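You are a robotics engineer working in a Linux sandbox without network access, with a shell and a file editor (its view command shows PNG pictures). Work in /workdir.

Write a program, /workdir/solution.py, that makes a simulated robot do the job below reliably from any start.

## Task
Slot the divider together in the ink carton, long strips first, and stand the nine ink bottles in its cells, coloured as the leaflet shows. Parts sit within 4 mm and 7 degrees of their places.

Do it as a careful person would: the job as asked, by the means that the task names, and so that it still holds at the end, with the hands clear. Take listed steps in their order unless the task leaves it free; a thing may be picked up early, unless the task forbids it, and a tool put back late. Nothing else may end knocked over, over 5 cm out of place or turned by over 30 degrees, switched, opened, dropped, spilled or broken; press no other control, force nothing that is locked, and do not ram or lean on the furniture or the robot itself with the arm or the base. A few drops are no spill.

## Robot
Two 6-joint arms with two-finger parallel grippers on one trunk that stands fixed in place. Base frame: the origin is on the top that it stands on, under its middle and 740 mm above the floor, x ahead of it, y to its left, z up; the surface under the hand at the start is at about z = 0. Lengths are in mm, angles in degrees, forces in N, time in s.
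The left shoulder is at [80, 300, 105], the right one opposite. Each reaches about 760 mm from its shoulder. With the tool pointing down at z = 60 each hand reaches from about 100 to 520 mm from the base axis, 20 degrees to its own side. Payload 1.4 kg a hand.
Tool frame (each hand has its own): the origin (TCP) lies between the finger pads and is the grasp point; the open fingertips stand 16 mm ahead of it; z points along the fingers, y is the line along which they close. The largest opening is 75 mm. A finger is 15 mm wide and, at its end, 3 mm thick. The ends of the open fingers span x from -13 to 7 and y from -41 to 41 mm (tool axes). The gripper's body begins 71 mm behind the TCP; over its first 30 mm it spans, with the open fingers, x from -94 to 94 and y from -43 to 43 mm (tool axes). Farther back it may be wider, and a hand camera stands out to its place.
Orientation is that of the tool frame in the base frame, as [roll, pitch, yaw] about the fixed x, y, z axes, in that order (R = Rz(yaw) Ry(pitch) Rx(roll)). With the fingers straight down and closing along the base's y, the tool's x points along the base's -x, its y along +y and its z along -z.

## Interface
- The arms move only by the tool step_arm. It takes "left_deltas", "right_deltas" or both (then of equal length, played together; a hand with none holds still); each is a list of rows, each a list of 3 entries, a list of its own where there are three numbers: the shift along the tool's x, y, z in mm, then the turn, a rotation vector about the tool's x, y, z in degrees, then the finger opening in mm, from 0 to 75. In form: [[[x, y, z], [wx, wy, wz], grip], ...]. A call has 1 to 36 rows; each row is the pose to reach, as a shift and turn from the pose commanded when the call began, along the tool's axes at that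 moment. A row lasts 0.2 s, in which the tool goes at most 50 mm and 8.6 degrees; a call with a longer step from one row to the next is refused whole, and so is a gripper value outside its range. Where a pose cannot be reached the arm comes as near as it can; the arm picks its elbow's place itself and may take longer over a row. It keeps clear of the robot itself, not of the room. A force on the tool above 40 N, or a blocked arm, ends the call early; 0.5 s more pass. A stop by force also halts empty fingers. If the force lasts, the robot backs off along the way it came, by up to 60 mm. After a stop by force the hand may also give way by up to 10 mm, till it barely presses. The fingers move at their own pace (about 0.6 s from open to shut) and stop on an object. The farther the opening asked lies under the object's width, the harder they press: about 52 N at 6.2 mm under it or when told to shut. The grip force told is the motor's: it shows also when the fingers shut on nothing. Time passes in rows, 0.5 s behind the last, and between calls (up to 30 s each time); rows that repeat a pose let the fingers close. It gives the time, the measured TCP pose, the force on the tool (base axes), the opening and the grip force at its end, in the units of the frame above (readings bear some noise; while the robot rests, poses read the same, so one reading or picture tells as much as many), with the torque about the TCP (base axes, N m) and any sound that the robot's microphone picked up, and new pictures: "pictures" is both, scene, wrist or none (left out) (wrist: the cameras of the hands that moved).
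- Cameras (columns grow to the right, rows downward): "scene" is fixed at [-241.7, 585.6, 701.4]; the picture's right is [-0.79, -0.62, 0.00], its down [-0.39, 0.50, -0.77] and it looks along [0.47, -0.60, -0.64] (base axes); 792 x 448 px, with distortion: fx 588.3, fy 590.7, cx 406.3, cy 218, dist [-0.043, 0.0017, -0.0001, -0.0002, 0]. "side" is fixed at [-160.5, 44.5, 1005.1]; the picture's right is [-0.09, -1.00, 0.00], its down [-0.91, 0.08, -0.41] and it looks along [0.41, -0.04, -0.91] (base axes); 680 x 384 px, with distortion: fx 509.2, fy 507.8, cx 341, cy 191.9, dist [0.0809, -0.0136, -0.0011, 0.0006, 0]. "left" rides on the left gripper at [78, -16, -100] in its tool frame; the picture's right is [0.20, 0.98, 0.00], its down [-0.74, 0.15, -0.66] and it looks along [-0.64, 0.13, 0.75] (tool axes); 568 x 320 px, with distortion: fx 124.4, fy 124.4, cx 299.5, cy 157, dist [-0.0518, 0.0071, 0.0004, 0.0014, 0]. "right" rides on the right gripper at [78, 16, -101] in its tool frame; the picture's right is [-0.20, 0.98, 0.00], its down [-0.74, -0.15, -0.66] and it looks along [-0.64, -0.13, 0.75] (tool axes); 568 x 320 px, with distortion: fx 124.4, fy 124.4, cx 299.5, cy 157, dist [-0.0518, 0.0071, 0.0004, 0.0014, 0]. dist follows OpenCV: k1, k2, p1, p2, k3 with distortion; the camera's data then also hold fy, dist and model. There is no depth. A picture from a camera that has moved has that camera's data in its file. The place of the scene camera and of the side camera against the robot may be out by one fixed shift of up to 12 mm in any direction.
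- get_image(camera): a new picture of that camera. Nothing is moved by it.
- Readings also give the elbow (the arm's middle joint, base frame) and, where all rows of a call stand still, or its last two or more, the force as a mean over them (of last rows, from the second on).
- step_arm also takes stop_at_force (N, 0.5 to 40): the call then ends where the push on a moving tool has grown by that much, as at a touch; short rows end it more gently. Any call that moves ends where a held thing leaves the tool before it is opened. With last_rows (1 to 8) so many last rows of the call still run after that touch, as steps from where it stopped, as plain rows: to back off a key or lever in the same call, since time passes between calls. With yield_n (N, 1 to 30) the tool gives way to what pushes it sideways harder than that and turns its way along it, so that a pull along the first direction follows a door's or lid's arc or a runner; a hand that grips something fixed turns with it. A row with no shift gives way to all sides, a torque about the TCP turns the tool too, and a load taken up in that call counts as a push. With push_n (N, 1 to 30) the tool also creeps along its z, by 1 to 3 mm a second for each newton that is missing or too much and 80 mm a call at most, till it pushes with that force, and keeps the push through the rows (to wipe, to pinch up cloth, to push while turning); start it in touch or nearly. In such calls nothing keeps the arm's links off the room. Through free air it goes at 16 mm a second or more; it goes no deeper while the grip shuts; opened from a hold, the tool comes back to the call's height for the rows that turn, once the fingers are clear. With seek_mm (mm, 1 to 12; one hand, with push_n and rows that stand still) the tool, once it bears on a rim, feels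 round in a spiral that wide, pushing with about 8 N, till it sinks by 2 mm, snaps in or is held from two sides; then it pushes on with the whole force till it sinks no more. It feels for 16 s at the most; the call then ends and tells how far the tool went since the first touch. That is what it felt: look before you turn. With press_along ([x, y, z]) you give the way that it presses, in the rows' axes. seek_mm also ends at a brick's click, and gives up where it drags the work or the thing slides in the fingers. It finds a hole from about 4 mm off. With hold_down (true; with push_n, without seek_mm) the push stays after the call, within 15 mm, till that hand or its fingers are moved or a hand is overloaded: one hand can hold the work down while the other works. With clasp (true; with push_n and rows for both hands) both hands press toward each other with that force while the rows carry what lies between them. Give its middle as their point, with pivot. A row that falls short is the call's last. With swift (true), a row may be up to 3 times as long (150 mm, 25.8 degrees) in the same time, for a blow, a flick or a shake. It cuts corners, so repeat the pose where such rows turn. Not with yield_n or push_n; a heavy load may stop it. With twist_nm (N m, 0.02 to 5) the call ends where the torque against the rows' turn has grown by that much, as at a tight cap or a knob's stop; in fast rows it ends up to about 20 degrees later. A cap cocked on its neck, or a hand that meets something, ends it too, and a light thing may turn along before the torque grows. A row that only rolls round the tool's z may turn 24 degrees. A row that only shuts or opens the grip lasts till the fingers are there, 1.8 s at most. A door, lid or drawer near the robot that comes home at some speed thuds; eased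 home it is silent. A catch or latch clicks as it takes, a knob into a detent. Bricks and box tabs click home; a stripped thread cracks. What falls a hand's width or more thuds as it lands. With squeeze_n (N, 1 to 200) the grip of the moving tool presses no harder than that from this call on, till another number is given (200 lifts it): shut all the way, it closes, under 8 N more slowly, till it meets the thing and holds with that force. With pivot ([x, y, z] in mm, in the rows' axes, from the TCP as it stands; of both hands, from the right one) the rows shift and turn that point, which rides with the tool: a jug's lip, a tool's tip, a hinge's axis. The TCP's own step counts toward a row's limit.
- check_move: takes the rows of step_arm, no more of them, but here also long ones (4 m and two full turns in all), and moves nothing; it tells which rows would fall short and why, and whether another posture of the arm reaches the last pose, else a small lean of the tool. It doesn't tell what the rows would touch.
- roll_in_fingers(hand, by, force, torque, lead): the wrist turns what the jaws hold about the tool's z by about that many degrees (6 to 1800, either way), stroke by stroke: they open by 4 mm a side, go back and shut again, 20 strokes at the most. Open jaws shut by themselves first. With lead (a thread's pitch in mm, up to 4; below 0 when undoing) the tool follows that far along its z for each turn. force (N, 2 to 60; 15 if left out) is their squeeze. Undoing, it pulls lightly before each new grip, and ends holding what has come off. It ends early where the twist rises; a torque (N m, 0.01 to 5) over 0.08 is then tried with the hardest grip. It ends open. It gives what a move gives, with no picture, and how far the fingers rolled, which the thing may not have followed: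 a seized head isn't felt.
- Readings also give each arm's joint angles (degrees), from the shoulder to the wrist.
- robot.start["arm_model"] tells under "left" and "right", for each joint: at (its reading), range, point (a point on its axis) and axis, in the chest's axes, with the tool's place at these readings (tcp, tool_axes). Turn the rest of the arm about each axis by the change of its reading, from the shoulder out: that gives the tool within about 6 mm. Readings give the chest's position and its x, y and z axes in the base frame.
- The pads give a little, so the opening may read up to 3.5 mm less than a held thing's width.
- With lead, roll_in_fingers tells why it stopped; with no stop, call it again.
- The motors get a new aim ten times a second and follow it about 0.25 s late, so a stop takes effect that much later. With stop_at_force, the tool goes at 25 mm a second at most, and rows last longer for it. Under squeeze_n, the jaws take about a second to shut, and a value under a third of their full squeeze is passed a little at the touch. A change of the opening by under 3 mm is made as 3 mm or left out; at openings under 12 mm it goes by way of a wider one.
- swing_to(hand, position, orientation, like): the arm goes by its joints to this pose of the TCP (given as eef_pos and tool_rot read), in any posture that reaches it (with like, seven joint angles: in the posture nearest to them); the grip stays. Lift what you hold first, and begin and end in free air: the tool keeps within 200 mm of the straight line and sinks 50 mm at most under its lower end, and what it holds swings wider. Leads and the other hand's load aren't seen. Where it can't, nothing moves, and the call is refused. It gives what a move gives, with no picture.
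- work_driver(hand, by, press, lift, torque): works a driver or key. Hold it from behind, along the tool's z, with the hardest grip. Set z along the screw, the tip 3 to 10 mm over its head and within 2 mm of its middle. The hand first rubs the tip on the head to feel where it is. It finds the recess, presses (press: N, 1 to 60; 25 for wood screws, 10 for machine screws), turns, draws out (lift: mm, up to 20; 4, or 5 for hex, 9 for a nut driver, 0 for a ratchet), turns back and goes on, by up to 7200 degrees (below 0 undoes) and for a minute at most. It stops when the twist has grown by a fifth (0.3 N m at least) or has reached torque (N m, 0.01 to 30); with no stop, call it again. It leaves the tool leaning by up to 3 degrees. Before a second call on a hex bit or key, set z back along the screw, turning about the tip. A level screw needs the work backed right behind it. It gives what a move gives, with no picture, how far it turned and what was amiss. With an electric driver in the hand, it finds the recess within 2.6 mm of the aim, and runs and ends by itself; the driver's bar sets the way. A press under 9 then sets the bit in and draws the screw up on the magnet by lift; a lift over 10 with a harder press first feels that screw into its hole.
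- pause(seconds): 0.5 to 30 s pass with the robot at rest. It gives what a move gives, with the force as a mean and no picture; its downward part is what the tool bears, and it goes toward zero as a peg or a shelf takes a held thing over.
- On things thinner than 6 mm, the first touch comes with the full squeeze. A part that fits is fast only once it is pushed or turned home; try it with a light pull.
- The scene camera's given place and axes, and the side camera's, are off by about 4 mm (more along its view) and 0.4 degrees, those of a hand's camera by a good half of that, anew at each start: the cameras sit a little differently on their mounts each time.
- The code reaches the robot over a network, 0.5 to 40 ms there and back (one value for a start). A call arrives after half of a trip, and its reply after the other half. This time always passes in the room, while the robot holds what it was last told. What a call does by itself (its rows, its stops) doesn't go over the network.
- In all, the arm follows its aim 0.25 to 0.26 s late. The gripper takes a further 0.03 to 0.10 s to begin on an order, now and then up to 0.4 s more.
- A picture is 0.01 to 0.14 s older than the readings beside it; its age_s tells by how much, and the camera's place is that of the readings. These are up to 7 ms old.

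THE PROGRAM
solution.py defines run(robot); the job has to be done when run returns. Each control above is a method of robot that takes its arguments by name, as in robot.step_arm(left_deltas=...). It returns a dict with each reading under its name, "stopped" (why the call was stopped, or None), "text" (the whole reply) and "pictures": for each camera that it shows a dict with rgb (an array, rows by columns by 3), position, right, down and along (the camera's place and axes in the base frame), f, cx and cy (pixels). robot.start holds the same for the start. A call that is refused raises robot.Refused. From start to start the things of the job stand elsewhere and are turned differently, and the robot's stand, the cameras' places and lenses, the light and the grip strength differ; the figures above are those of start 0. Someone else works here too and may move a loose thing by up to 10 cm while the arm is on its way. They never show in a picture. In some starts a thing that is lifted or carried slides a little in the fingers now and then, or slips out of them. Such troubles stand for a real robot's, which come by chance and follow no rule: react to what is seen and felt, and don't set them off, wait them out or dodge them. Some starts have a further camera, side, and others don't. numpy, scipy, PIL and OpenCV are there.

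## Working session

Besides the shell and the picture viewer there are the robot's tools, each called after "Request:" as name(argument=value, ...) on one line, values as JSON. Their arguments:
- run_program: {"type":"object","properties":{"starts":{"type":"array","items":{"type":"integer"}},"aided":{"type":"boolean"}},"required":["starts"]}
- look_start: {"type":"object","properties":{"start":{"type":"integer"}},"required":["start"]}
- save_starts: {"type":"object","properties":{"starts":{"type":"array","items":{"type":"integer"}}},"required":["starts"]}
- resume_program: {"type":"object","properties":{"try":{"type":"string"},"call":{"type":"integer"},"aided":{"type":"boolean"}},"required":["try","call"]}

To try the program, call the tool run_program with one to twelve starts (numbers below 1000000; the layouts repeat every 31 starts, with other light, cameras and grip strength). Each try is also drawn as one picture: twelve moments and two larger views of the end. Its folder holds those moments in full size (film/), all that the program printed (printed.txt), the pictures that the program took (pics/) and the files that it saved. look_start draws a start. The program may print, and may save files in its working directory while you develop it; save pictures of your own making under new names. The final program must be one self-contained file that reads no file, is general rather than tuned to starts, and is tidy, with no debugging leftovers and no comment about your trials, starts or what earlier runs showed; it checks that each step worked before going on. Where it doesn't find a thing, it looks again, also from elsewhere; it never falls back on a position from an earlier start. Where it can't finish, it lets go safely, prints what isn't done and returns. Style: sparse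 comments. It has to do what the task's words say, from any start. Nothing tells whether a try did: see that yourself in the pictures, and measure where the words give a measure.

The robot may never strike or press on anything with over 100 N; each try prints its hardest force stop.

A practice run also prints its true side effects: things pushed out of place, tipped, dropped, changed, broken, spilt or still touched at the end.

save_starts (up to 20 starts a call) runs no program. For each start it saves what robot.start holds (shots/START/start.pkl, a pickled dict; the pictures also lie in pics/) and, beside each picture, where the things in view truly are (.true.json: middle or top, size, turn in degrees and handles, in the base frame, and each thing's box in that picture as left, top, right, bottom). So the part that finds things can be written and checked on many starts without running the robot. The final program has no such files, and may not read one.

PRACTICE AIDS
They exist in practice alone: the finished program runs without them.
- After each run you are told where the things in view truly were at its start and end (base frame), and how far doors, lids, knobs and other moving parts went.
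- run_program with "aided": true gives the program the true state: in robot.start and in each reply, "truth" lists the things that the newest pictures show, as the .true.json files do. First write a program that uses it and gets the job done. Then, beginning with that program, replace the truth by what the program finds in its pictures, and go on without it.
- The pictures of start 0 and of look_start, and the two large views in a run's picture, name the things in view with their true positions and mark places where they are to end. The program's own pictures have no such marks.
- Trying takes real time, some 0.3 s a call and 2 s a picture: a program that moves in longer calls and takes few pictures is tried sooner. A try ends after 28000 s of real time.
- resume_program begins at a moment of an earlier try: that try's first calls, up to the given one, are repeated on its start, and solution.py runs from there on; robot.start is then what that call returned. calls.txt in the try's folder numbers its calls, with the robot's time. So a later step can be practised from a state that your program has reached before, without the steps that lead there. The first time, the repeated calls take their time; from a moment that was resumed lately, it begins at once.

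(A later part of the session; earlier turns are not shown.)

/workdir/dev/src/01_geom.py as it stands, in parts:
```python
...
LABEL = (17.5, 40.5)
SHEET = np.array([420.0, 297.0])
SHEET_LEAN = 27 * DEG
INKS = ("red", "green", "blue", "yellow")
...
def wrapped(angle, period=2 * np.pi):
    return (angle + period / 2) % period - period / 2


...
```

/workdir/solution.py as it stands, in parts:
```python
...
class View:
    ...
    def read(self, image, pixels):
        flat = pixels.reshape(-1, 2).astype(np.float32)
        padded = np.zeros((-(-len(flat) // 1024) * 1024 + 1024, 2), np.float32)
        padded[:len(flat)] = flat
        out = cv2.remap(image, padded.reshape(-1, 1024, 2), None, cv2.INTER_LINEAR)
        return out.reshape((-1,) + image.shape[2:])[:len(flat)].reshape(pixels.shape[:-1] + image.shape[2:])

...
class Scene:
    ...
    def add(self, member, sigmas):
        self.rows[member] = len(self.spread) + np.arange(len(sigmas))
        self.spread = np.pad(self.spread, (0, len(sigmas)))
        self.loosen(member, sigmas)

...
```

View /tmp/m730.png

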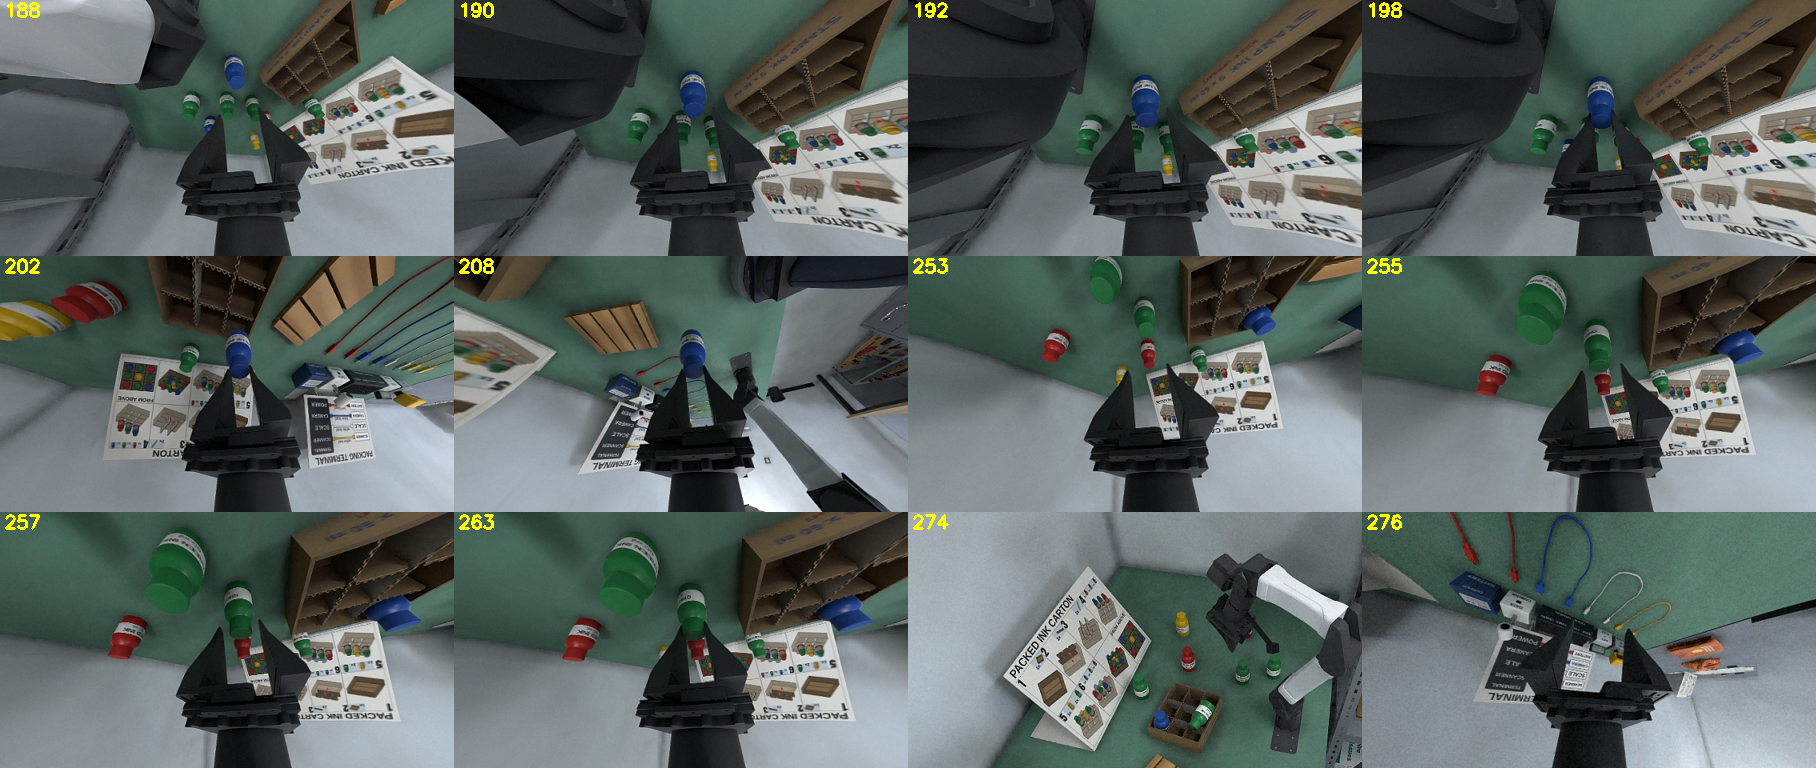

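View /tmp/m733.png

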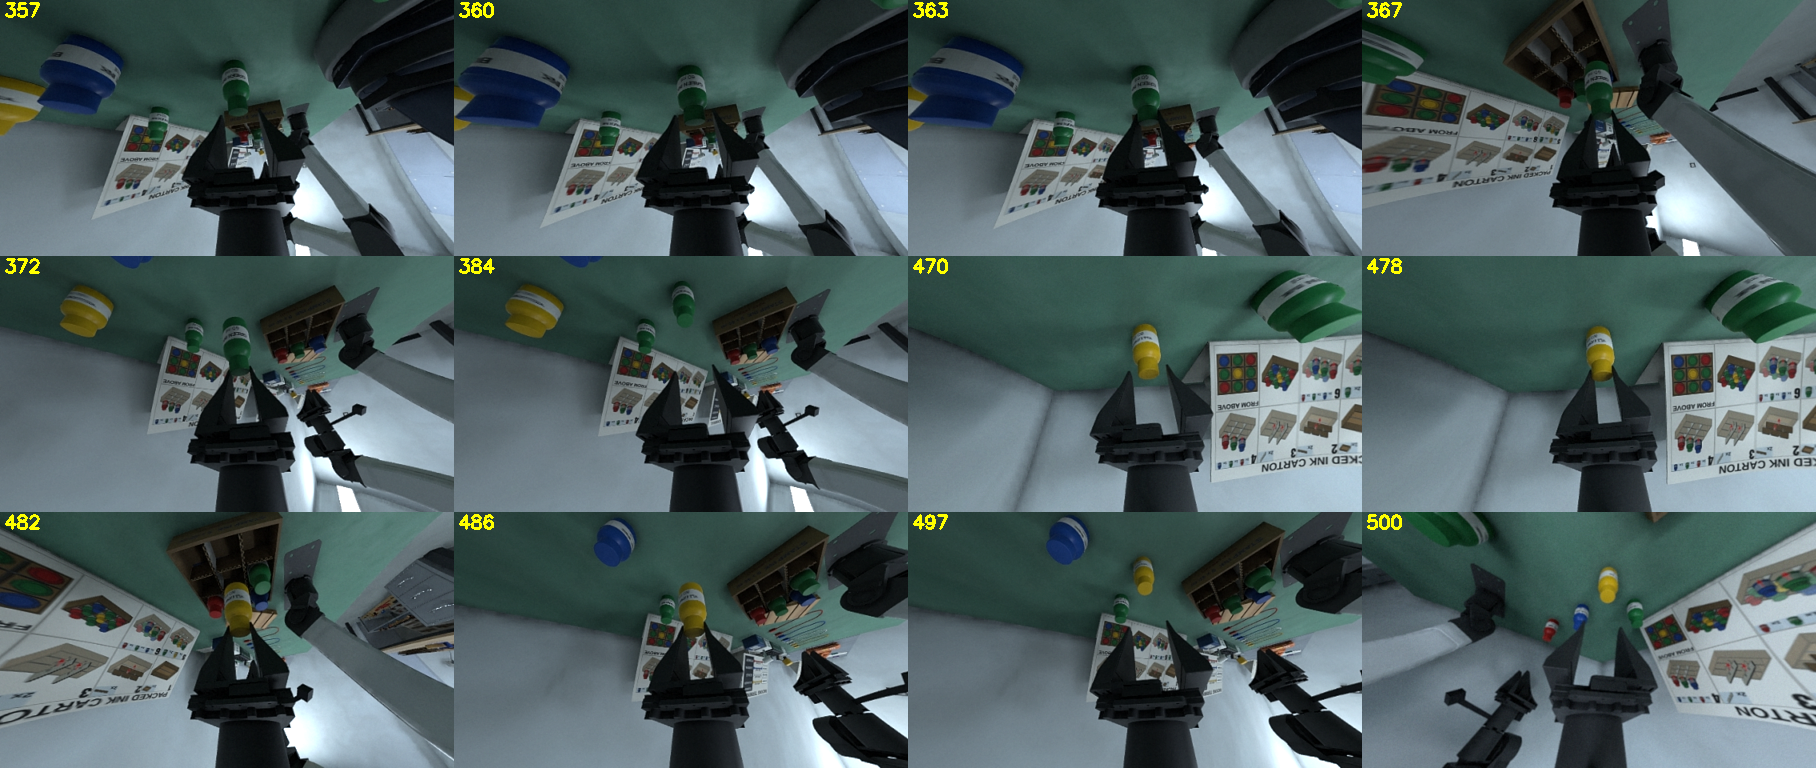

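```bash
cd /workdir/dev; cat build.py; grep -n "wrapped" *.py src/* | cut -c1-140 | head; python - <<'E'
import ast,re,collections
s=open('/workdir/solution.py').read(); t=ast.parse(s)
words=collections.Counter(re.findall(r'[A-Za-z_]\w*',s))
names=set()
for n in ast.walk(t):
    if isinstance(n,(ast.FunctionDef,ast.ClassDef)): names.add(n.name)
    elif isinstance(n,ast.Name) and isinstance(n.ctx,ast.Store): names.add(n.id)
    elif isinstance(n,ast.Attribute) and isinstance(n.ctx,ast.Store): names.add(n.attr)
    elif isinstance(n,ast.alias): names.add((n.asname or n.name).split('.')[0])
    elif isinstance(n,ast.arg): names.add(n.arg)
print([n for n in names if words[n]==1])
loads={n.attr for n in ast.walk(t) if isinstance(n,ast.Attribute) and isinstance(n.ctx,ast.Load)}
print('attrs never read',{n.attr for n in ast.walk(t) if isinstance(n,ast.Attribute) and isinstance(n.ctx,ast.Store)}-loads)
E
grep -n "#" /workdir/solution.py | cut -c1-170; grep -n "open(\|print(\|truth\|imwrite\|pickle" /workdir/solution.py
```

```text
import glob,sys
src='\n'.join(open(f).read().rstrip('\n')+'\n' for f in sorted(glob.glob('/workdir/dev/src/[0-9]*.py')))
out=''.join(l for l in src.splitlines(True) if '#DEV' not in l)
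open(sys.argv[1] if len(sys.argv)>1 else '/workdir/solution.py','w').write(out)
compile(out,'solution.py','exec')
print(len(out.splitlines()),'lines')
for i,l in enumerate(out.splitlines(),1):
    if len(l)>120: print(i,len(l),l.strip()[:100])
errs.py:12:    C=on_table(*c['centre'][:2],yaw+wrapped(c['yaw']*DEG-yaw,np.pi)); row=np.full((9,2),np.nan)
final_v3.py:92:def wrapped(angle, period=2 * np.pi):
final_v4.py:92:def wrapped(angle, period=2 * np.pi):
sol_v1.py:88:def wrapped(angle, period=2 * np.pi):
solution_v2.py:92:def wrapped(angle, period=2 * np.pi):
tr.py:10:    s='c(%d %d %d) '%(*c[0]['centre'][:2],c[0]['yaw'])+' '.join('%s(%.0f %.0f %.0f|%.0f,%d)'%(t['name'][0],*apply(inverse(C),t['cen
wrap.py:73:            C=on_table(*c[0]['centre'][:2],thing.value[2]+wrapped(c[0]['yaw']*DEG-thing.value[2],np.pi))
src/01_geom.py:92:def wrapped(angle, period=2 * np.pi):
['SHEET', 'wrapped']
attrs never read set()
43:# ---------------------------------------------------------------- geometry
100:# A convex solid is a set of planes (n, d) with n.p + d <= 0 inside.
134:# ---------------------------------------------------------------- models of the things
220:    # Rims as (radius, height, solid, half the arc in degrees), sides as (radius, height, slope, solid).
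272:# ---------------------------------------------------------------- vision
274:# Hues as log(R/G) and log(B/G).
300:        # The table's hue tells the camera's colour cast, which trades red against blue but leaves green nearly alone.
478:    # The cameras blur colour more than brightness, so each edge is placed by one of the two alone.
581:        # A short stretch of the pattern matches in many places, so it takes more to be believed.
603:        # The outline tells the distance poorly, so that is partly kept as it was before the grasp.
652:# ---------------------------------------------------------------- arms
654:# How far a joint trails its aim: a fixed part, and a part for each mm of the hand's lever.
842:# ---------------------------------------------------------------- planning
844:# How the top of a lift may give way toward the arm: the angle, the height that it pivots about, and its cost.
965:# ---------------------------------------------------------------- what stands where
972:# How a bottle may come to rest on or against the carton and the stand: its middle's height, and its slope in degrees.
1140:            # The links flex by a share of the joints' travel.
1146:        # A few edges of a large thing fit in many places, so it takes more of them to tell that it has moved.
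1190:            # Fewer edges will do where a wide search by hue comes back to the same place.
1328:# ---------------------------------------------------------------- how the parts are handled
1382:    # A strip can rock in the stand's slot, which lets a stretched arm take it with the hand leaning.
1384:    # The farther the hand sits toward -x, the less of the strip its camera sees.
1488:# ---------------------------------------------------------------- the job
1498:        self.right = -500.0  # The hands keep out of the room beyond this y, where nothing of the job stands.
1500:    # ---- getting about
1544:            # A hand that is swung far out has the bottle in its picture only from lower down.
1572:    # ---- looking
1672:    # ---- planning
1681:            # Nothing else may get between the fingers as they shut.
1869:    # ---- taking and placing
1994:            # Shutting the fingers stands it up again.
2094:        # The long strips stand loose till a short one locks them.
1742:    def into_open(self, kind):
1790:                (to_drag, self.into_open(to_drag)), (kind, seat), (kind, upright)]
2156:        print("Not done: %s." % "; ".join(job.flaws))
2158:        print("Done: the divider is built and the nine bottles stand in their cells.")
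```

```bash
cd /workdir/dev; python - <<'E'
p='src/01_geom.py'; s=open(p).read()
s=s.replace("SHEET = np.array([420.0, 297.0])\n","")
s=s.replace('''def wrapped(angle, period=2 * np.pi):
    return (angle + period / 2) % period - period / 2


''','''def wrapped(angle, period=2 * np.pi):  #DEV
    return (angle + period / 2) % period - period / 2  #DEV
#DEV
#DEV
''')
open(p,'w').write(s)
E
python build.py; diff final_v4.py ../solution.py; cp ../solution.py final_v5.py; cat /tmp/chk.py
```

```text
2153 lines
30d29
< SHEET = np.array([420.0, 297.0])
90,93d88
< 
< 
< def wrapped(angle, period=2 * np.pi):
<     return (angle + period / 2) % period - period / 2
import numpy as np,sys
def check(line):
    head,strips,bottles=line.split('|'); s,cx,cy,yaw=map(float,head.split()); a=np.radians(yaw)
    R=np.array([[np.cos(a),np.sin(a)],[-np.sin(a),np.cos(a)]]); loc=lambda x,y:R@[x-cx,y-cy]
    S=np.array(strips.split(),float).reshape(4,3); es=[];ts=[];used=set()
    for k,(x,y,t) in enumerate(S):
        p=loc(x,y); ax=1-k%2; goal=np.zeros(2); goal[ax]=np.sign(p[ax])*(23.5 if ax else 26.5); used.add(tuple(goal))
        es.append(np.linalg.norm(p-goal)); ts.append(abs((t-yaw-90*(k%2)+90)%180-90))
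    B=np.array(bottles.split(),float).reshape(9,2); g={};eb=[]
    for c,(x,y) in zip('RGBGYGBGR',B):
        p=loc(x,y); i=np.round(p/[53,47]); g[tuple(i.astype(int))]=c; eb.append(np.linalg.norm(p-i*[53,47]))
    pat=''.join(g.get((i,j),'?') for j in (1,0,-1) for i in (-1,0,1))
    ok=len(used)==4 and max(es+eb)<=4 and max(ts)<=7 and pat=='BGRGYGRGB'
    print(int(s),'strips %.1f mm %.0f deg, bottles %.1f mm'%(max(es),max(ts),max(eb)),pat,'OK' if ok else 'FAIL')
for l in sys.stdin:
    if l.strip(): check(l)
```

Request:
run_program(starts=[806,809,811,814,818,821,825,828,831,834])

```text
start 806: the program ran to its end; ended at 842 s after 577 calls; force stops 0; side effects: none; picture: runs/051_start806/film.png
truly, at the start (base frame, mm): ink carton middle [249.0, 81.0, 25.0], turned -94.0 degrees; long divider strip middle [205.0, 268.0, 33.0], turned -73.0 degrees; short divider strip middle [289.0, 294.0, 33.0], turned -73.0 degrees; long divider strip middle [247.0, 281.0, 33.0], turned -73.0 degrees; short divider strip middle [331.0, 307.0, 33.0], turned -73.0 degrees; red ink bottle middle [155.0, -352.0, 40.0], turned 166.0 degrees; green ink bottle middle [111.0, 61.0, 40.0], turned -39.0 degrees; blue ink bottle middle [270.0, -154.0, 40.0], turned 172.0 degrees; green ink bottle middle [354.0, -168.0, 40.0], turned -59.0 degrees; yellow ink bottle middle [379.0, 2.0, 40.0], turned 78.0 degrees; green ink bottle middle [72.0, -153.0, 40.0], turned -4.0 degrees; blue ink bottle middle [328.0, -330.0, 40.0], turned 88.0 degrees; green ink bottle middle [303.0, -246.0, 40.0], turned -103.0 degrees; red ink bottle middle [187.0, -150.0, 40.0], turned -90.0 degrees; strip stand middle [268.0, 288.0, 11.0], turned -73.0 degrees; red plug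 middle [303.0, 402.0, 7.0], turned -90.0 degrees
truly, at the end (base frame, mm): ink carton middle [243.0, 84.0, 25.0], turned -93.0 degrees; long divider strip middle [265.0, 82.0, 25.0], turned -93.0 degrees; short divider strip middle [241.0, 58.0, 25.0], turned -3.0 degrees; long divider strip middle [219.0, 86.0, 25.0], turned -93.0 degrees; short divider strip middle [244.0, 110.0, 25.0], turned -5.0 degrees; red ink bottle middle [287.0, 29.0, 43.0], turned 164.0 degrees; green ink bottle middle [196.0, 85.0, 43.0], turned -55.0 degrees; blue ink bottle middle [192.0, 36.0, 43.0], turned -146.0 degrees; green ink bottle middle [238.0, 32.0, 43.0], turned -64.0 degrees; yellow ink bottle middle [241.0, 85.0, 43.0], turned 90.0 degrees; green ink bottle middle [244.0, 137.0, 43.0], turned 84.0 degrees; blue ink bottle middle [294.0, 134.0, 43.0], turned 159.0 degrees; green ink bottle middle [289.0, 81.0, 43.0], turned -77.0 degrees; red ink bottle middle [199.0, 140.0, 43.0], turned -47.0 degrees; red plug middle [303.0, 402.0, 7.0], turned -90.0 degrees; red lead middle [191.0, 445.0, 3.0]
Done: the divider is built and the nine bottles stand in their cells.

start 809: the program ran to its end; ended at 754 s after 517 calls; force stops 0; side effects: none; picture: runs/051_start809/film.png
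truly, at the start (base frame, mm): ink carton middle [399.0, -240.0, 25.0], turned 79.0 degrees; long divider strip middle [260.0, -18.0, 33.0], turned -109.0 degrees; short divider strip middle [343.0, -46.0, 33.0], turned -109.0 degrees; long divider strip middle [302.0, -32.0, 33.0], turned -109.0 degrees; short divider strip middle [385.0, -61.0, 33.0], turned -109.0 degrees; red ink bottle middle [218.0, -187.0, 40.0], turned -35.0 degrees; green ink bottle middle [337.0, -526.0, 40.0], turned 3.0 degrees; blue ink bottle middle [208.0, -359.0, 40.0], turned -175.0 degrees; green ink bottle middle [364.0, -375.0, 40.0], turned 89.0 degrees; yellow ink bottle middle [443.0, -452.0, 40.0], turned 0.0 degrees; green ink bottle middle [202.0, -462.0, 40.0], turned 177.0 degrees; blue ink bottle middle [282.0, -448.0, 40.0], turned 157.0 degrees; green ink bottle middle [572.0, -566.0, 40.0], turned -157.0 degrees; red ink bottle middle [316.0, -599.0, 40.0], turned 2.0 degrees; blue plug middle [404.0, 252.0, 7.0], turned -90.0 degrees; blue plug middle [404.0, 338.0, 7.0], turned -90.0 degrees
truly, at the end (base frame, mm): ink carton middle [387.0, -239.0, 25.0], turned 81.0 degrees; long divider strip middle [409.0, -243.0, 25.0], turned -97.0 degrees; short divider strip middle [382.0, -265.0, 25.0], turned 171.0 degrees; long divider strip middle [363.0, -236.0, 25.0], turned -99.0 degrees; short divider strip middle [390.0, -213.0, 25.0], turned 171.0 degrees; red ink bottle middle [349.0, -180.0, 43.0], turned -12.0 degrees; green ink bottle middle [395.0, -186.0, 43.0], turned 53.0 degrees; blue ink bottle middle [333.0, -284.0, 43.0], turned -123.0 degrees; green ink bottle middle [341.0, -231.0, 43.0], turned 139.0 degrees; yellow ink bottle middle [385.0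, -239.0, 43.0], turned 22.0 degrees; green ink bottle middle [377.0, -291.0, 43.0], turned -118.0 degrees; blue ink bottle middle [440.0, -194.0, 43.0], turned -166.0 degrees; green ink bottle middle [434.0, -246.0, 43.0], turned -119.0 degrees; red ink bottle middle [425.0, -299.0, 43.0], turned 54.0 degrees; blue lead middle [291.0, 295.0, 3.0]; blue plug middle [404.0, 338.0, 7.0], turned -90.0 degrees
Done: the divider is built and the nine bottles stand in their cells.

start 811: the program ran to its end; ended at 745 s after 538 calls; force stops 0; side effects: none; picture: runs/051_start811/film.png
truly, at the start (base frame, mm): ink carton middle [423.0, -256.0, 25.0], turned -80.0 degrees; long divider strip middle [310.0, -58.0, 33.0], turned -99.0 degrees; short divider strip middle [397.0, -71.0, 33.0], turned -99.0 degrees; long divider strip middle [354.0, -64.0, 33.0], turned -99.0 degrees; short divider strip middle [441.0, -78.0, 33.0], turned -99.0 degrees; red ink bottle middle [233.0, -428.0, 40.0], turned 109.0 degrees; green ink bottle middle [241.0, -33.0, 40.0], turned 11.0 degrees; blue ink bottle middle [468.0, -406.0, 40.0], turned 131.0 degrees; green ink bottle middle [479.0, -490.0, 40.0], turned -139.0 degrees; yellow ink bottle middle [350.0, -419.0, 40.0], turned -34.0 degrees; green ink bottle middle [296.0, -252.0, 40.0], turned 172.0 degrees; blue ink bottle middle [214.0, -334.0, 40.0], turned 126.0 degrees; green ink bottle middle [584.0, -593.0, 40.0], turned -39.0 degrees; red ink bottle middle [324.0, -575.0, 40.0], turned -104.0 degrees; blue plug middle [404.0, 252.0, 7.0], turned -90.0 degrees; blue plug middle [404.0, 338.0, 7.0], turned -90.0 degrees
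truly, at the end (base frame, mm): ink carton middle [423.0, -259.0, 25.0], turned -81.0 degrees; long divider strip middle [399.0, -262.0, 25.0], turned 99.0 degrees; short divider strip middle [419.0, -233.0, 25.0], turned -171.0 degrees; long divider strip middle [447.0, -255.0, 25.0], turned -81.0 degrees; short divider strip middle [427.0, -285.0, 25.0], turned -171.0 degrees; red ink bottle middle [477.0, -303.0, 43.0], turned 151.0 degrees; green ink bottle middle [432.0, -311.0, 43.0], turned -36.0 degrees; blue ink bottle middle [462.0, -199.0, 43.0], turned 156.0 degrees; green ink bottle middle [416.0, -206.0, 43.0], turned -83.0 degrees; yellow ink bottle middle [421.0, -260.0, 43.0], turned -6.0 degrees; green ink bottle middle [471.0, -251.0, 43.0], turned 168.0 degrees; blue ink bottle middle [384.0, -319.0, 43.0], turned 152.0 degrees; green ink bottle middle [377.0, -268.0, 43.0], turned -29.0 degrees; red ink bottle middle [368.0, -214.0, 43.0], turned -46.0 degrees; blue lead middle [291.0, 295.0, 3.0]; blue plug middle [404.0, 338.0, 7.0], turned -90.0 degrees
Done: the divider is built and the nine bottles stand in their cells.

start 814: the program ran to its end; ended at 731 s after 508 calls; force stops 0; side effects: none; picture: runs/051_start814/film.png
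truly, at the start (base frame, mm): ink carton middle [367.0, -256.0, 25.0], turned -91.0 degrees; long divider strip middle [339.0, -24.0, 33.0], turned -114.0 degrees; short divider strip middle [420.0, -60.0, 33.0], turned -114.0 degrees; long divider strip middle [379.0, -42.0, 33.0], turned -114.0 degrees; short divider strip middle [460.0, -77.0, 33.0], turned -114.0 degrees; red ink bottle middle [423.0, -616.0, 40.0], turned 94.0 degrees; green ink bottle middle [287.0, -457.0, 40.0], turned -91.0 degrees; blue ink bottle middle [213.0, -145.0, 40.0], turned 98.0 degrees; green ink bottle middle [436.0, -405.0, 40.0], turned -57.0 degrees; yellow ink bottle middle [492.0, -248.0, 40.0], turned 145.0 degrees; green ink bottle middle [144.0, -618.0, 40.0], turned 50.0 degrees; blue ink bottle middle [306.0, -592.0, 40.0], turned 1.0 degrees; green ink bottle middle [355.0, -429.0, 40.0], turned 123.0 degrees; red ink bottle middle [195.0, -378.0, 40.0], turned 159.0 degrees; blue plug middle [404.0, 252.0, 7.0], turned -90.0 degrees; blue plug middle [404.0, 338.0, 7.0], turned -90.0 degrees
truly, at the end (base frame, mm): ink carton middle [355.0, -260.0, 25.0], turned -87.0 degrees; long divider strip middle [377.0, -259.0, 25.0], turned -87.0 degrees; short divider strip middle [355.0, -286.0, 25.0], turned -178.0 degrees; long divider strip middle [331.0, -261.0, 25.0], turned -86.0 degrees; short divider strip middle [353.0, -234.0, 25.0], turned -178.0 degrees; red ink bottle middle [402.0, -311.0, 43.0], turned 143.0 degrees; green ink bottle middle [352.0, -207.0, 43.0], turned -42.0 degrees; blue ink bottle middle [310.0, -315.0, 43.0], turned 56.0 degrees; green ink bottle middle [308.0, -262.0, 43.0], turned -25.0 degrees; yellow ink bottle middle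 [355.0, -260.0, 43.0], turned 148.0 degrees; green ink bottle middle [399.0, -257.0, 43.0], turned 129.0 degrees; blue ink bottle middle [401.0, -203.0, 43.0], turned 37.0 degrees; green ink bottle middle [356.0, -312.0, 43.0], turned 154.0 degrees; red ink bottle middle [305.0, -209.0, 43.0], turned -93.0 degrees; blue lead middle [291.0, 295.0, 3.0]; blue plug middle [404.0, 338.0, 7.0], turned -90.0 degrees
Done: the divider is built and the nine bottles stand in their cells.

start 818: the program ran to its end; ended at 778 s after 546 calls; force stops 0; side effects: none; picture: runs/051_start818/film.png
truly, at the start (base frame, mm): ink carton middle [364.0, -232.0, 25.0], turned -93.0 degrees; long divider strip middle [313.0, -21.0, 33.0], turned -88.0 degrees; short divider strip middle [401.0, -18.0, 33.0], turned -88.0 degrees; long divider strip middle [357.0, -19.0, 33.0], turned -88.0 degrees; short divider strip middle [445.0, -17.0, 33.0], turned -88.0 degrees; red ink bottle middle [232.0, -361.0, 40.0], turned -17.0 degrees; green ink bottle middle [230.0, -32.0, 40.0], turned -130.0 degrees; blue ink bottle middle [338.0, -571.0, 40.0], turned 4.0 degrees; green ink bottle middle [535.0, -424.0, 40.0], turned -157.0 degrees; yellow ink bottle middle [450.0, -594.0, 40.0], turned 145.0 degrees; green ink bottle middle [342.0, -383.0, 40.0], turned 79.0 degrees; blue ink bottle middle [500.0, -254.0, 40.0], turned -45.0 degrees; green ink bottle middle [381.0, -468.0, 40.0], turned 153.0 degrees; red ink bottle middle [157.0, -501.0, 40.0], turned 119.0 degrees; blue plug middle [404.0, 252.0, 7.0], turned -90.0 degrees; blue plug middle [404.0, 338.0, 7.0], turned -90.0 degrees
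truly, at the end (base frame, mm): ink carton middle [365.0, -235.0, 25.0], turned -95.0 degrees; long divider strip middle [342.0, -233.0, 25.0], turned -96.0 degrees; short divider strip middle [368.0, -209.0, 25.0], turned 173.0 degrees; long divider strip middle [388.0, -237.0, 25.0], turned -95.0 degrees; short divider strip middle [362.0, -261.0, 25.0], turned 175.0 degrees; red ink bottle middle [408.0, -292.0, 43.0], turned 71.0 degrees; green ink bottle middle [360.0, -288.0, 43.0], turned -178.0 degrees; blue ink bottle middle [314.0, -283.0, 43.0], turned 65.0 degrees; green ink bottle middle [320.0, -230.0, 43.0], turned -117.0 degrees; yellow ink bottle middle [364.0, -236.0, 43.0], turned -173.0 degrees; green ink bottle middle [410.0, -240.0, 43.0], turned 105.0 degrees; blue ink bottle middle [416.0, -186.0, 43.0], turned -19.0 degrees; green ink bottle middle [370.0, -183.0, 43.0], turned -166.0 degrees; red ink bottle middle [324.0, -178.0, 43.0], turned -168.0 degrees; blue lead middle [291.0, 295.0, 3.0]; blue plug middle [404.0, 338.0, 7.0], turned -90.0 degrees
Done: the divider is built and the nine bottles stand in their cells.

start 821: the program ran to its end; ended at 992 s after 647 calls; force stops 0; side effects: none; picture: runs/051_start821/film.png
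truly, at the start (base frame, mm): ink carton middle [261.0, 26.0, 25.0], turned 0.0 degrees; long divider strip middle [242.0, 203.0, 33.0], turned -78.0 degrees; short divider strip middle [328.0, 222.0, 33.0], turned -78.0 degrees; long divider strip middle [285.0, 212.0, 33.0], turned -78.0 degrees; short divider strip middle [371.0, 231.0, 33.0], turned -78.0 degrees; red ink bottle middle [102.0, -29.0, 40.0], turned -153.0 degrees; green ink bottle middle [184.0, -112.0, 40.0], turned -152.0 degrees; blue ink bottle middle [-25.0, -131.0, 40.0], turned -157.0 degrees; green ink bottle middle [297.0, -93.0, 40.0], turned -113.0 degrees; yellow ink bottle middle [476.0, -305.0, 40.0], turned -35.0 degrees; green ink bottle middle [117.0, 93.0, 40.0], turned 92.0 degrees; blue ink bottle middle [314.0, -208.0, 40.0], turned -131.0 degrees; green ink bottle middle [407.0, -171.0, 40.0], turned -96.0 degrees; red ink bottle middle [98.0, -160.0, 40.0], turned -105.0 degrees; strip stand middle [306.0, 217.0, 11.0], turned -78.0 degrees; red plug middle [303.0, 402.0, 7.0], turned -90.0 degrees
truly, at the end (base frame, mm): ink carton middle [260.0, 34.0, 25.0], turned 2.0 degrees; long divider strip middle [261.0, 11.0, 25.0], turned 3.0 degrees; short divider strip middle [234.0, 34.0, 25.0], turned -89.0 degrees; long divider strip middle [259.0, 59.0, 25.0], turned 3.0 degrees; short divider strip middle [286.0, 36.0, 25.0], turned -88.0 degrees; red ink bottle middle [311.0, 84.0, 43.0], turned -119.0 degrees; green ink bottle middle [263.0, -14.0, 43.0], turned -133.0 degrees; blue ink bottle middle [315.0, -9.0, 43.0], turned 179.0 degrees; green ink bottle middle [259.0, 82.0, 43.0], turned -80.0 degrees; yellow ink bottle middle [260.0, 35.0, 43.0], turned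 27.0 degrees; green ink bottle middle [206.0, 34.0, 43.0], turned 81.0 degrees; blue ink bottle middle [206.0, 80.0, 43.0], turned -82.0 degrees; green ink bottle middle [313.0, 38.0, 43.0], turned -48.0 degrees; red ink bottle middle [208.0, -16.0, 43.0], turned -44.0 degrees; red lead middle [191.0, 445.0, 3.0]; red plug middle [303.0, 402.0, 7.0], turned -90.0 degrees
Done: the divider is built and the nine bottles stand in their cells.

start 825: the program ran to its end; ended at 720 s after 497 calls; force stops 0; side effects: none; picture: runs/051_start825/film.png
truly, at the start (base frame, mm): ink carton middle [363.0, -237.0, 25.0], turned -92.0 degrees; long divider strip middle [319.0, -20.0, 33.0], turned -81.0 degrees; short divider strip middle [406.0, -6.0, 33.0], turned -81.0 degrees; long divider strip middle [362.0, -13.0, 33.0], turned -81.0 degrees; short divider strip middle [449.0, 2.0, 33.0], turned -81.0 degrees; red ink bottle middle [233.0, -467.0, 40.0], turned 42.0 degrees; green ink bottle middle [326.0, -414.0, 40.0], turned -37.0 degrees; blue ink bottle middle [334.0, -531.0, 40.0], turned 71.0 degrees; green ink bottle middle [490.0, -169.0, 40.0], turned 2.0 degrees; yellow ink bottle middle [427.0, -575.0, 40.0], turned -128.0 degrees; green ink bottle middle [175.0, -541.0, 40.0], turned 33.0 degrees; blue ink bottle middle [238.0, -147.0, 40.0], turned 125.0 degrees; green ink bottle middle [433.0, -365.0, 40.0], turned 93.0 degrees; red ink bottle middle [244.0, -545.0, 40.0], turned 107.0 degrees; blue plug middle [404.0, 252.0, 7.0], turned -90.0 degrees; blue plug middle [404.0, 338.0, 7.0], turned -90.0 degrees
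truly, at the end (base frame, mm): ink carton middle [350.0, -234.0, 25.0], turned -89.0 degrees; long divider strip middle [372.0, -233.0, 25.0], turned -88.0 degrees; short divider strip middle [350.0, -260.0, 25.0], turned -178.0 degrees; long divider strip middle [325.0, -235.0, 25.0], turned -88.0 degrees; short divider strip middle [348.0, -208.0, 25.0], turned -179.0 degrees; red ink bottle middle [301.0, -183.0, 43.0], turned 135.0 degrees; green ink bottle middle [347.0, -181.0, 43.0], turned -5.0 degrees; blue ink bottle middle [394.0, -181.0, 43.0], turned 122.0 degrees; green ink bottle middle [302.0, -235.0, 43.0], turned 2.0 degrees; yellow ink bottle middle [347.0, -234.0, 43.0], turned -80.0 degrees; green ink bottle middle [397.0, -231.0, 43.0], turned 95.0 degrees; blue ink bottle middle [305.0, -289.0, 43.0], turned 99.0 degrees; green ink bottle middle [349.0, -287.0, 43.0], turned 110.0 degrees; red ink bottle middle [396.0, -286.0, 43.0], turned 155.0 degrees; blue lead middle [291.0, 295.0, 3.0]; blue plug middle [404.0, 338.0, 7.0], turned -90.0 degrees
Done: the divider is built and the nine bottles stand in their cells.

start 828: the program ran to its end; ended at 794 s after 511 calls; force stops 0; side effects: none; picture: runs/051_start828/film.png
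truly, at the start (base frame, mm): ink carton middle [318.0, 159.0, 25.0], turned 178.0 degrees; long divider strip middle [218.0, 364.0, 33.0], turned -102.0 degrees; short divider strip middle [304.0, 346.0, 33.0], turned -102.0 degrees; long divider strip middle [261.0, 355.0, 33.0], turned -102.0 degrees; short divider strip middle [347.0, 337.0, 33.0], turned -102.0 degrees; red ink bottle middle [236.0, -153.0, 40.0], turned -73.0 degrees; green ink bottle middle [156.0, 40.0, 40.0], turned -70.0 degrees; blue ink bottle middle [482.0, -139.0, 40.0], turned 4.0 degrees; green ink bottle middle [384.0, -1.0, 40.0], turned 8.0 degrees; yellow ink bottle middle [251.0, 15.0, 40.0], turned -13.0 degrees; green ink bottle middle [162.0, 179.0, 40.0], turned -1.0 degrees; blue ink bottle middle [251.0, -223.0, 40.0], turned 138.0 degrees; green ink bottle middle [276.0, -76.0, 40.0], turned 68.0 degrees; red ink bottle middle [94.0, -72.0, 40.0], turned 0.0 degrees; strip stand middle [283.0, 350.0, 11.0], turned -102.0 degrees; ink carton leaflet middle [542.0, 157.0, 133.0], turned -91.0 degrees
truly, at the end (base frame, mm): ink carton middle [318.0, 183.0, 25.0], turned -178.0 degrees; long divider strip middle [319.0, 160.0, 25.0], turned -179.0 degrees; short divider strip middle [293.0, 183.0, 25.0], turned 92.0 degrees; long divider strip middle [318.0, 207.0, 25.0], turned -178.0 degrees; short divider strip middle [345.0, 184.0, 25.0], turned 92.0 degrees; red ink bottle middle [267.0, 136.0, 43.0], turned -53.0 degrees; green ink bottle middle [371.0, 185.0, 43.0], turned -36.0 degrees; blue ink bottle middle [263.0, 227.0, 43.0], turned 52.0 degrees; green ink bottle middle [266.0, 183.0, 43.0], turned -3.0 degrees; yellow ink bottle middle [318.0, 184.0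, 43.0], turned 8.0 degrees; green ink bottle middle [318.0, 229.0, 43.0], turned 17.0 degrees; blue ink bottle middle [372.0, 139.0, 43.0], turned -174.0 degrees; green ink bottle middle [319.0, 137.0, 43.0], turned 86.0 degrees; red ink bottle middle [369.0, 231.0, 43.0], turned 95.0 degrees; strip stand middle [284.0, 350.0, 11.0], turned -102.0 degrees; red plug middle [303.0, 502.0, 7.0], turned -90.0 degrees
Done: the divider is built and the nine bottles stand in their cells.

start 831: the program ran to its end; ended at 922 s after 659 calls; force stops 0; side effects: none; picture: runs/051_start831/film.png
truly, at the start (base frame, mm): ink carton middle [418.0, -231.0, 25.0], turned 83.0 degrees; long divider strip middle [216.0, 21.0, 33.0], turned -128.0 degrees; short divider strip middle [285.0, -33.0, 33.0], turned -128.0 degrees; long divider strip middle [250.0, -6.0, 33.0], turned -128.0 degrees; short divider strip middle [320.0, -60.0, 33.0], turned -128.0 degrees; red ink bottle middle [168.0, -307.0, 40.0], turned -70.0 degrees; green ink bottle middle [357.0, -438.0, 40.0], turned -87.0 degrees; blue ink bottle middle [355.0, -578.0, 40.0], turned -161.0 degrees; green ink bottle middle [359.0, -372.0, 40.0], turned -3.0 degrees; yellow ink bottle middle [540.0, -435.0, 40.0], turned 101.0 degrees; green ink bottle middle [235.0, -311.0, 40.0], turned 67.0 degrees; blue ink bottle middle [570.0, -616.0, 40.0], turned 157.0 degrees; green ink bottle middle [436.0, -497.0, 40.0], turned -112.0 degrees; red ink bottle middle [175.0, -493.0, 40.0], turned -160.0 degrees; blue plug middle [404.0, 338.0, 7.0], turned -90.0 degrees; blue plug middle [404.0, 252.0, 7.0], turned -90.0 degrees
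truly, at the end (base frame, mm): ink carton middle [399.0, -228.0, 25.0], turned 87.0 degrees; long divider strip middle [422.0, -229.0, 25.0], turned -92.0 degrees; short divider strip middle [397.0, -255.0, 25.0], turned 176.0 degrees; long divider strip middle [375.0, -227.0, 25.0], turned -92.0 degrees; short divider strip middle [400.0, -201.0, 25.0], turned 177.0 degrees; red ink bottle middle [445.0, -284.0, 43.0], turned -148.0 degrees; green ink bottle middle [402.0, -175.0, 43.0], turned -45.0 degrees; blue ink bottle middle [352.0, -279.0, 43.0], turned -103.0 degrees; green ink bottle middle [353.0, -226.0, 43.0], turned 54.0 degrees; yellow ink bottle middle [398.0, -228.0, 43.0], turned 129.0 degrees; green ink bottle middle [395.0, -281.0, 43.0], turned 110.0 degrees; blue ink bottle middle [450.0, -177.0, 43.0], turned 167.0 degrees; green ink bottle middle [446.0, -231.0, 43.0], turned -100.0 degrees; red ink bottle middle [353.0, -172.0, 43.0], turned -42.0 degrees; blue lead middle [291.0, 295.0, 3.0]; blue plug middle [404.0, 338.0, 7.0], turned -90.0 degrees
Done: the divider is built and the nine bottles stand in their cells.

start 834: the program ran to its end; ended at 2569 s after 1196 calls; force stops 0; side effects: none; picture: runs/051_start834/film.png
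truly, at the start (base frame, mm): ink carton middle [414.0, -388.0, 25.0], turned 177.0 degrees; long divider strip middle [261.0, -140.0, 33.0], turned -79.0 degrees; short divider strip middle [347.0, -123.0, 33.0], turned -79.0 degrees; long divider strip middle [304.0, -131.0, 33.0], turned -79.0 degrees; short divider strip middle [390.0, -114.0, 33.0], turned -79.0 degrees; red ink bottle middle [110.0, -511.0, 40.0], turned -149.0 degrees; green ink bottle middle [273.0, -361.0, 40.0], turned -49.0 degrees; blue ink bottle middle [296.0, -691.0, 40.0], turned 57.0 degrees; green ink bottle middle [409.0, -527.0, 40.0], turned -78.0 degrees; yellow ink bottle middle [357.0, -614.0, 40.0], turned -77.0 degrees; green ink bottle middle [149.0, -364.0, 40.0], turned 92.0 degrees; blue ink bottle middle [265.0, -272.0, 40.0], turned 148.0 degrees; green ink bottle middle [478.0, -539.0, 40.0], turned 69.0 degrees; red ink bottle middle [225.0, -572.0, 40.0], turned 174.0 degrees; blue plug middle [404.0, 238.0, 7.0], turned -90.0 degrees; blue plug middle [404.0, 152.0, 7.0], turned -90.0 degrees
truly, at the end (base frame, mm): ink carton middle [414.0, -363.0, 25.0], turned 178.0 degrees; long divider strip middle [413.0, -386.0, 25.0], turned 177.0 degrees; short divider strip middle [387.0, -361.0, 25.0], turned 87.0 degrees; long divider strip middle [415.0, -339.0, 25.0], turned 178.0 degrees; short divider strip middle [440.0, -364.0, 25.0], turned 88.0 degrees; red ink bottle middle [359.0, -407.0, 43.0], turned -111.0 degrees; green ink bottle middle [417.0, -317.0, 43.0], turned -43.0 degrees; blue ink bottle middle [363.0, -315.0, 43.0], turned 117.0 degrees; green ink bottle middle [362.0, -360.0, 43.0], turned -44.0 degrees; yellow ink bottle middle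 [413.0, -361.0, 43.0], turned -24.0 degrees; green ink bottle middle [410.0, -409.0, 43.0], turned 128.0 degrees; blue ink bottle middle [130.0, -633.0, 40.0], turned -129.0 degrees; green ink bottle middle [468.0, -364.0, 43.0], turned 89.0 degrees; red ink bottle middle [469.0, -319.0, 43.0], turned -159.0 degrees; blue lead middle [291.0, 195.0, 3.0]; blue plug middle [404.0, 238.0, 7.0], turned -90.0 degrees
Not done: 0 of the 4 strips and 1 of the 9 bottles are not in place (no green bottle is in sight and in reach).
```

```bash
python /tmp/chk.py <<'E'
806 243 84 -93|265 82 -93 241 58 -3 219 86 -93 244 110 -5|287 29 196 85 192 36 238 32 241 85 244 137 294 134 289 81 199 140
809 387 -239 81|409 -243 -97 382 -265 171 363 -236 -99 390 -213 171|349 -180 395 -186 333 -284 341 -231 385 -239 377 -291 440 -194 434 -246 425 -299
811 423 -259 -81|399 -262 99 419 -233 -171 447 -255 -81 427 -285 -171|477 -303 432 -311 462 -199 416 -206 421 -260 471 -251 384 -319 377 -268 368 -214
814 355 -260 -87|377 -259 -87 355 -286 -178 331 -261 -86 353 -234 -178|402 -311 352 -207 310 -315 308 -262 355 -260 399 -257 401 -203 356 -312 305 -209
818 365 -235 -95|342 -233 -96 368 -209 173 388 -237 -95 362 -261 175|408 -292 360 -288 314 -283 320 -230 364 -236 410 -240 416 -186 370 -183 324 -178
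821 260 34 2|261 11 3 234 34 -89 259 59 3 286 36 -88|311 84 263 -14 315 -9 259 82 260 35 206 34 206 80 313 38 208 -16
825 350 -234 -89|372 -233 -88 350 -260 -178 325 -235 -88 348 -208 -179|301 -183 347 -181 394 -181 302 -235 347 -234 397 -231 305 -289 349 -287 396 -286
828 318 183 -178|319 160 -179 293 183 92 318 207 -178 345 184 92|267 136 371 185 263 227 266 183 318 184 318 229 372 139 319 137 369 231
831 399 -228 87|422 -229 -92 397 -255 176 375 -227 -92 400 -201 177|445 -284 402 -175 352 -279 353 -226 398 -228 395 -281 450 -177 446 -231 353 -172
E
cd /workdir/runs; for d in 051_*; do echo $d $(grep -c pause $d/calls.txt) $(ls $d/pics | grep -c scene.png); done; grep -n "pause\|swing" 051_start834/calls.txt | tr '\n' ';'; ls 051_start834/pics | grep "scene.png" | tr '\n' ' '; ls /workdir/dev
```

```text
806 strips 1.7 mm 2 deg, bottles 2.8 mm BGRGYGRGB OK
809 strips 1.3 mm 2 deg, bottles 2.0 mm BGRGYGRGB OK
811 strips 1.0 mm 0 deg, bottles 2.2 mm BGRGYGRGB OK
814 strips 1.5 mm 1 deg, bottles 3.0 mm BGRGYGRGB OK
818 strips 0.8 mm 2 deg, bottles 2.0 mm BGRGYGRGB OK
821 strips 1.5 mm 1 deg, bottles 2.2 mm BGRGYGRGB OK
825 strips 1.6 mm 1 deg, bottles 3.0 mm BGRGYGRGB OK
828 strips 1.7 mm 1 deg, bottles 2.1 mm BGRGYGRGB OK
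831 strips 0.8 mm 1 deg, bottles 2.8 mm BGRGYGRGB OK
051_start806 0 2
051_start809 0 2
051_start811 0 2
051_start814 0 2
051_start818 0 2
051_start821 1 2
051_start825 0 2
051_start828 0 2
051_start831 0 2
051_start834 4 13
1:1 1.0 s swing_to;2:2 1.7 s swing_to;199:199 358.3 s pause;202:202 361.1 s swing_to;256:256 528.6 s pause;259:259 531.4 s swing_to;523:523 1188.9 s pause;526:526 1191.7 s swing_to;591:591 1393.6 s pause;596:596 1400.5 s swing_to;000_scene.png 006_scene.png 1147_scene.png 1184_scene.png 1221_scene.png 237_scene.png 300_scene.png 375_scene.png 442_scene.png 579_scene.png 652_scene.png 701_scene.png 771_scene.png D.pkl
__pycache__
bias.py
bias2.py
brief.py
build.py
cal.py
common.py
diag.py
ed.py
errs.py
exp.py
final_v3.py
final_v4.py
final_v5.py
ftest.py
kin.py
lagfit.py
leaf.pkl
lib.py
mk.sh
mont.py
mv.py
pics.py
plan_test.py
probe.py
ptest.py
ptest2.py
see.py
show.py
slides.py
sol_v1.py
sol_wrap.py
solution_v2.py
src
src_bak1
src_bak10
src_bak11
src_bak12
src_bak13
src_bak14
src_bak2
src_bak3
src_bak4
src_bak5
src_bak6
src_bak7
src_bak8
src_bak9
sum2.py
surv.py
tools_summary.py
topview.py
tr.py
vis0.py
wrap.py
z.py
z2.py
```

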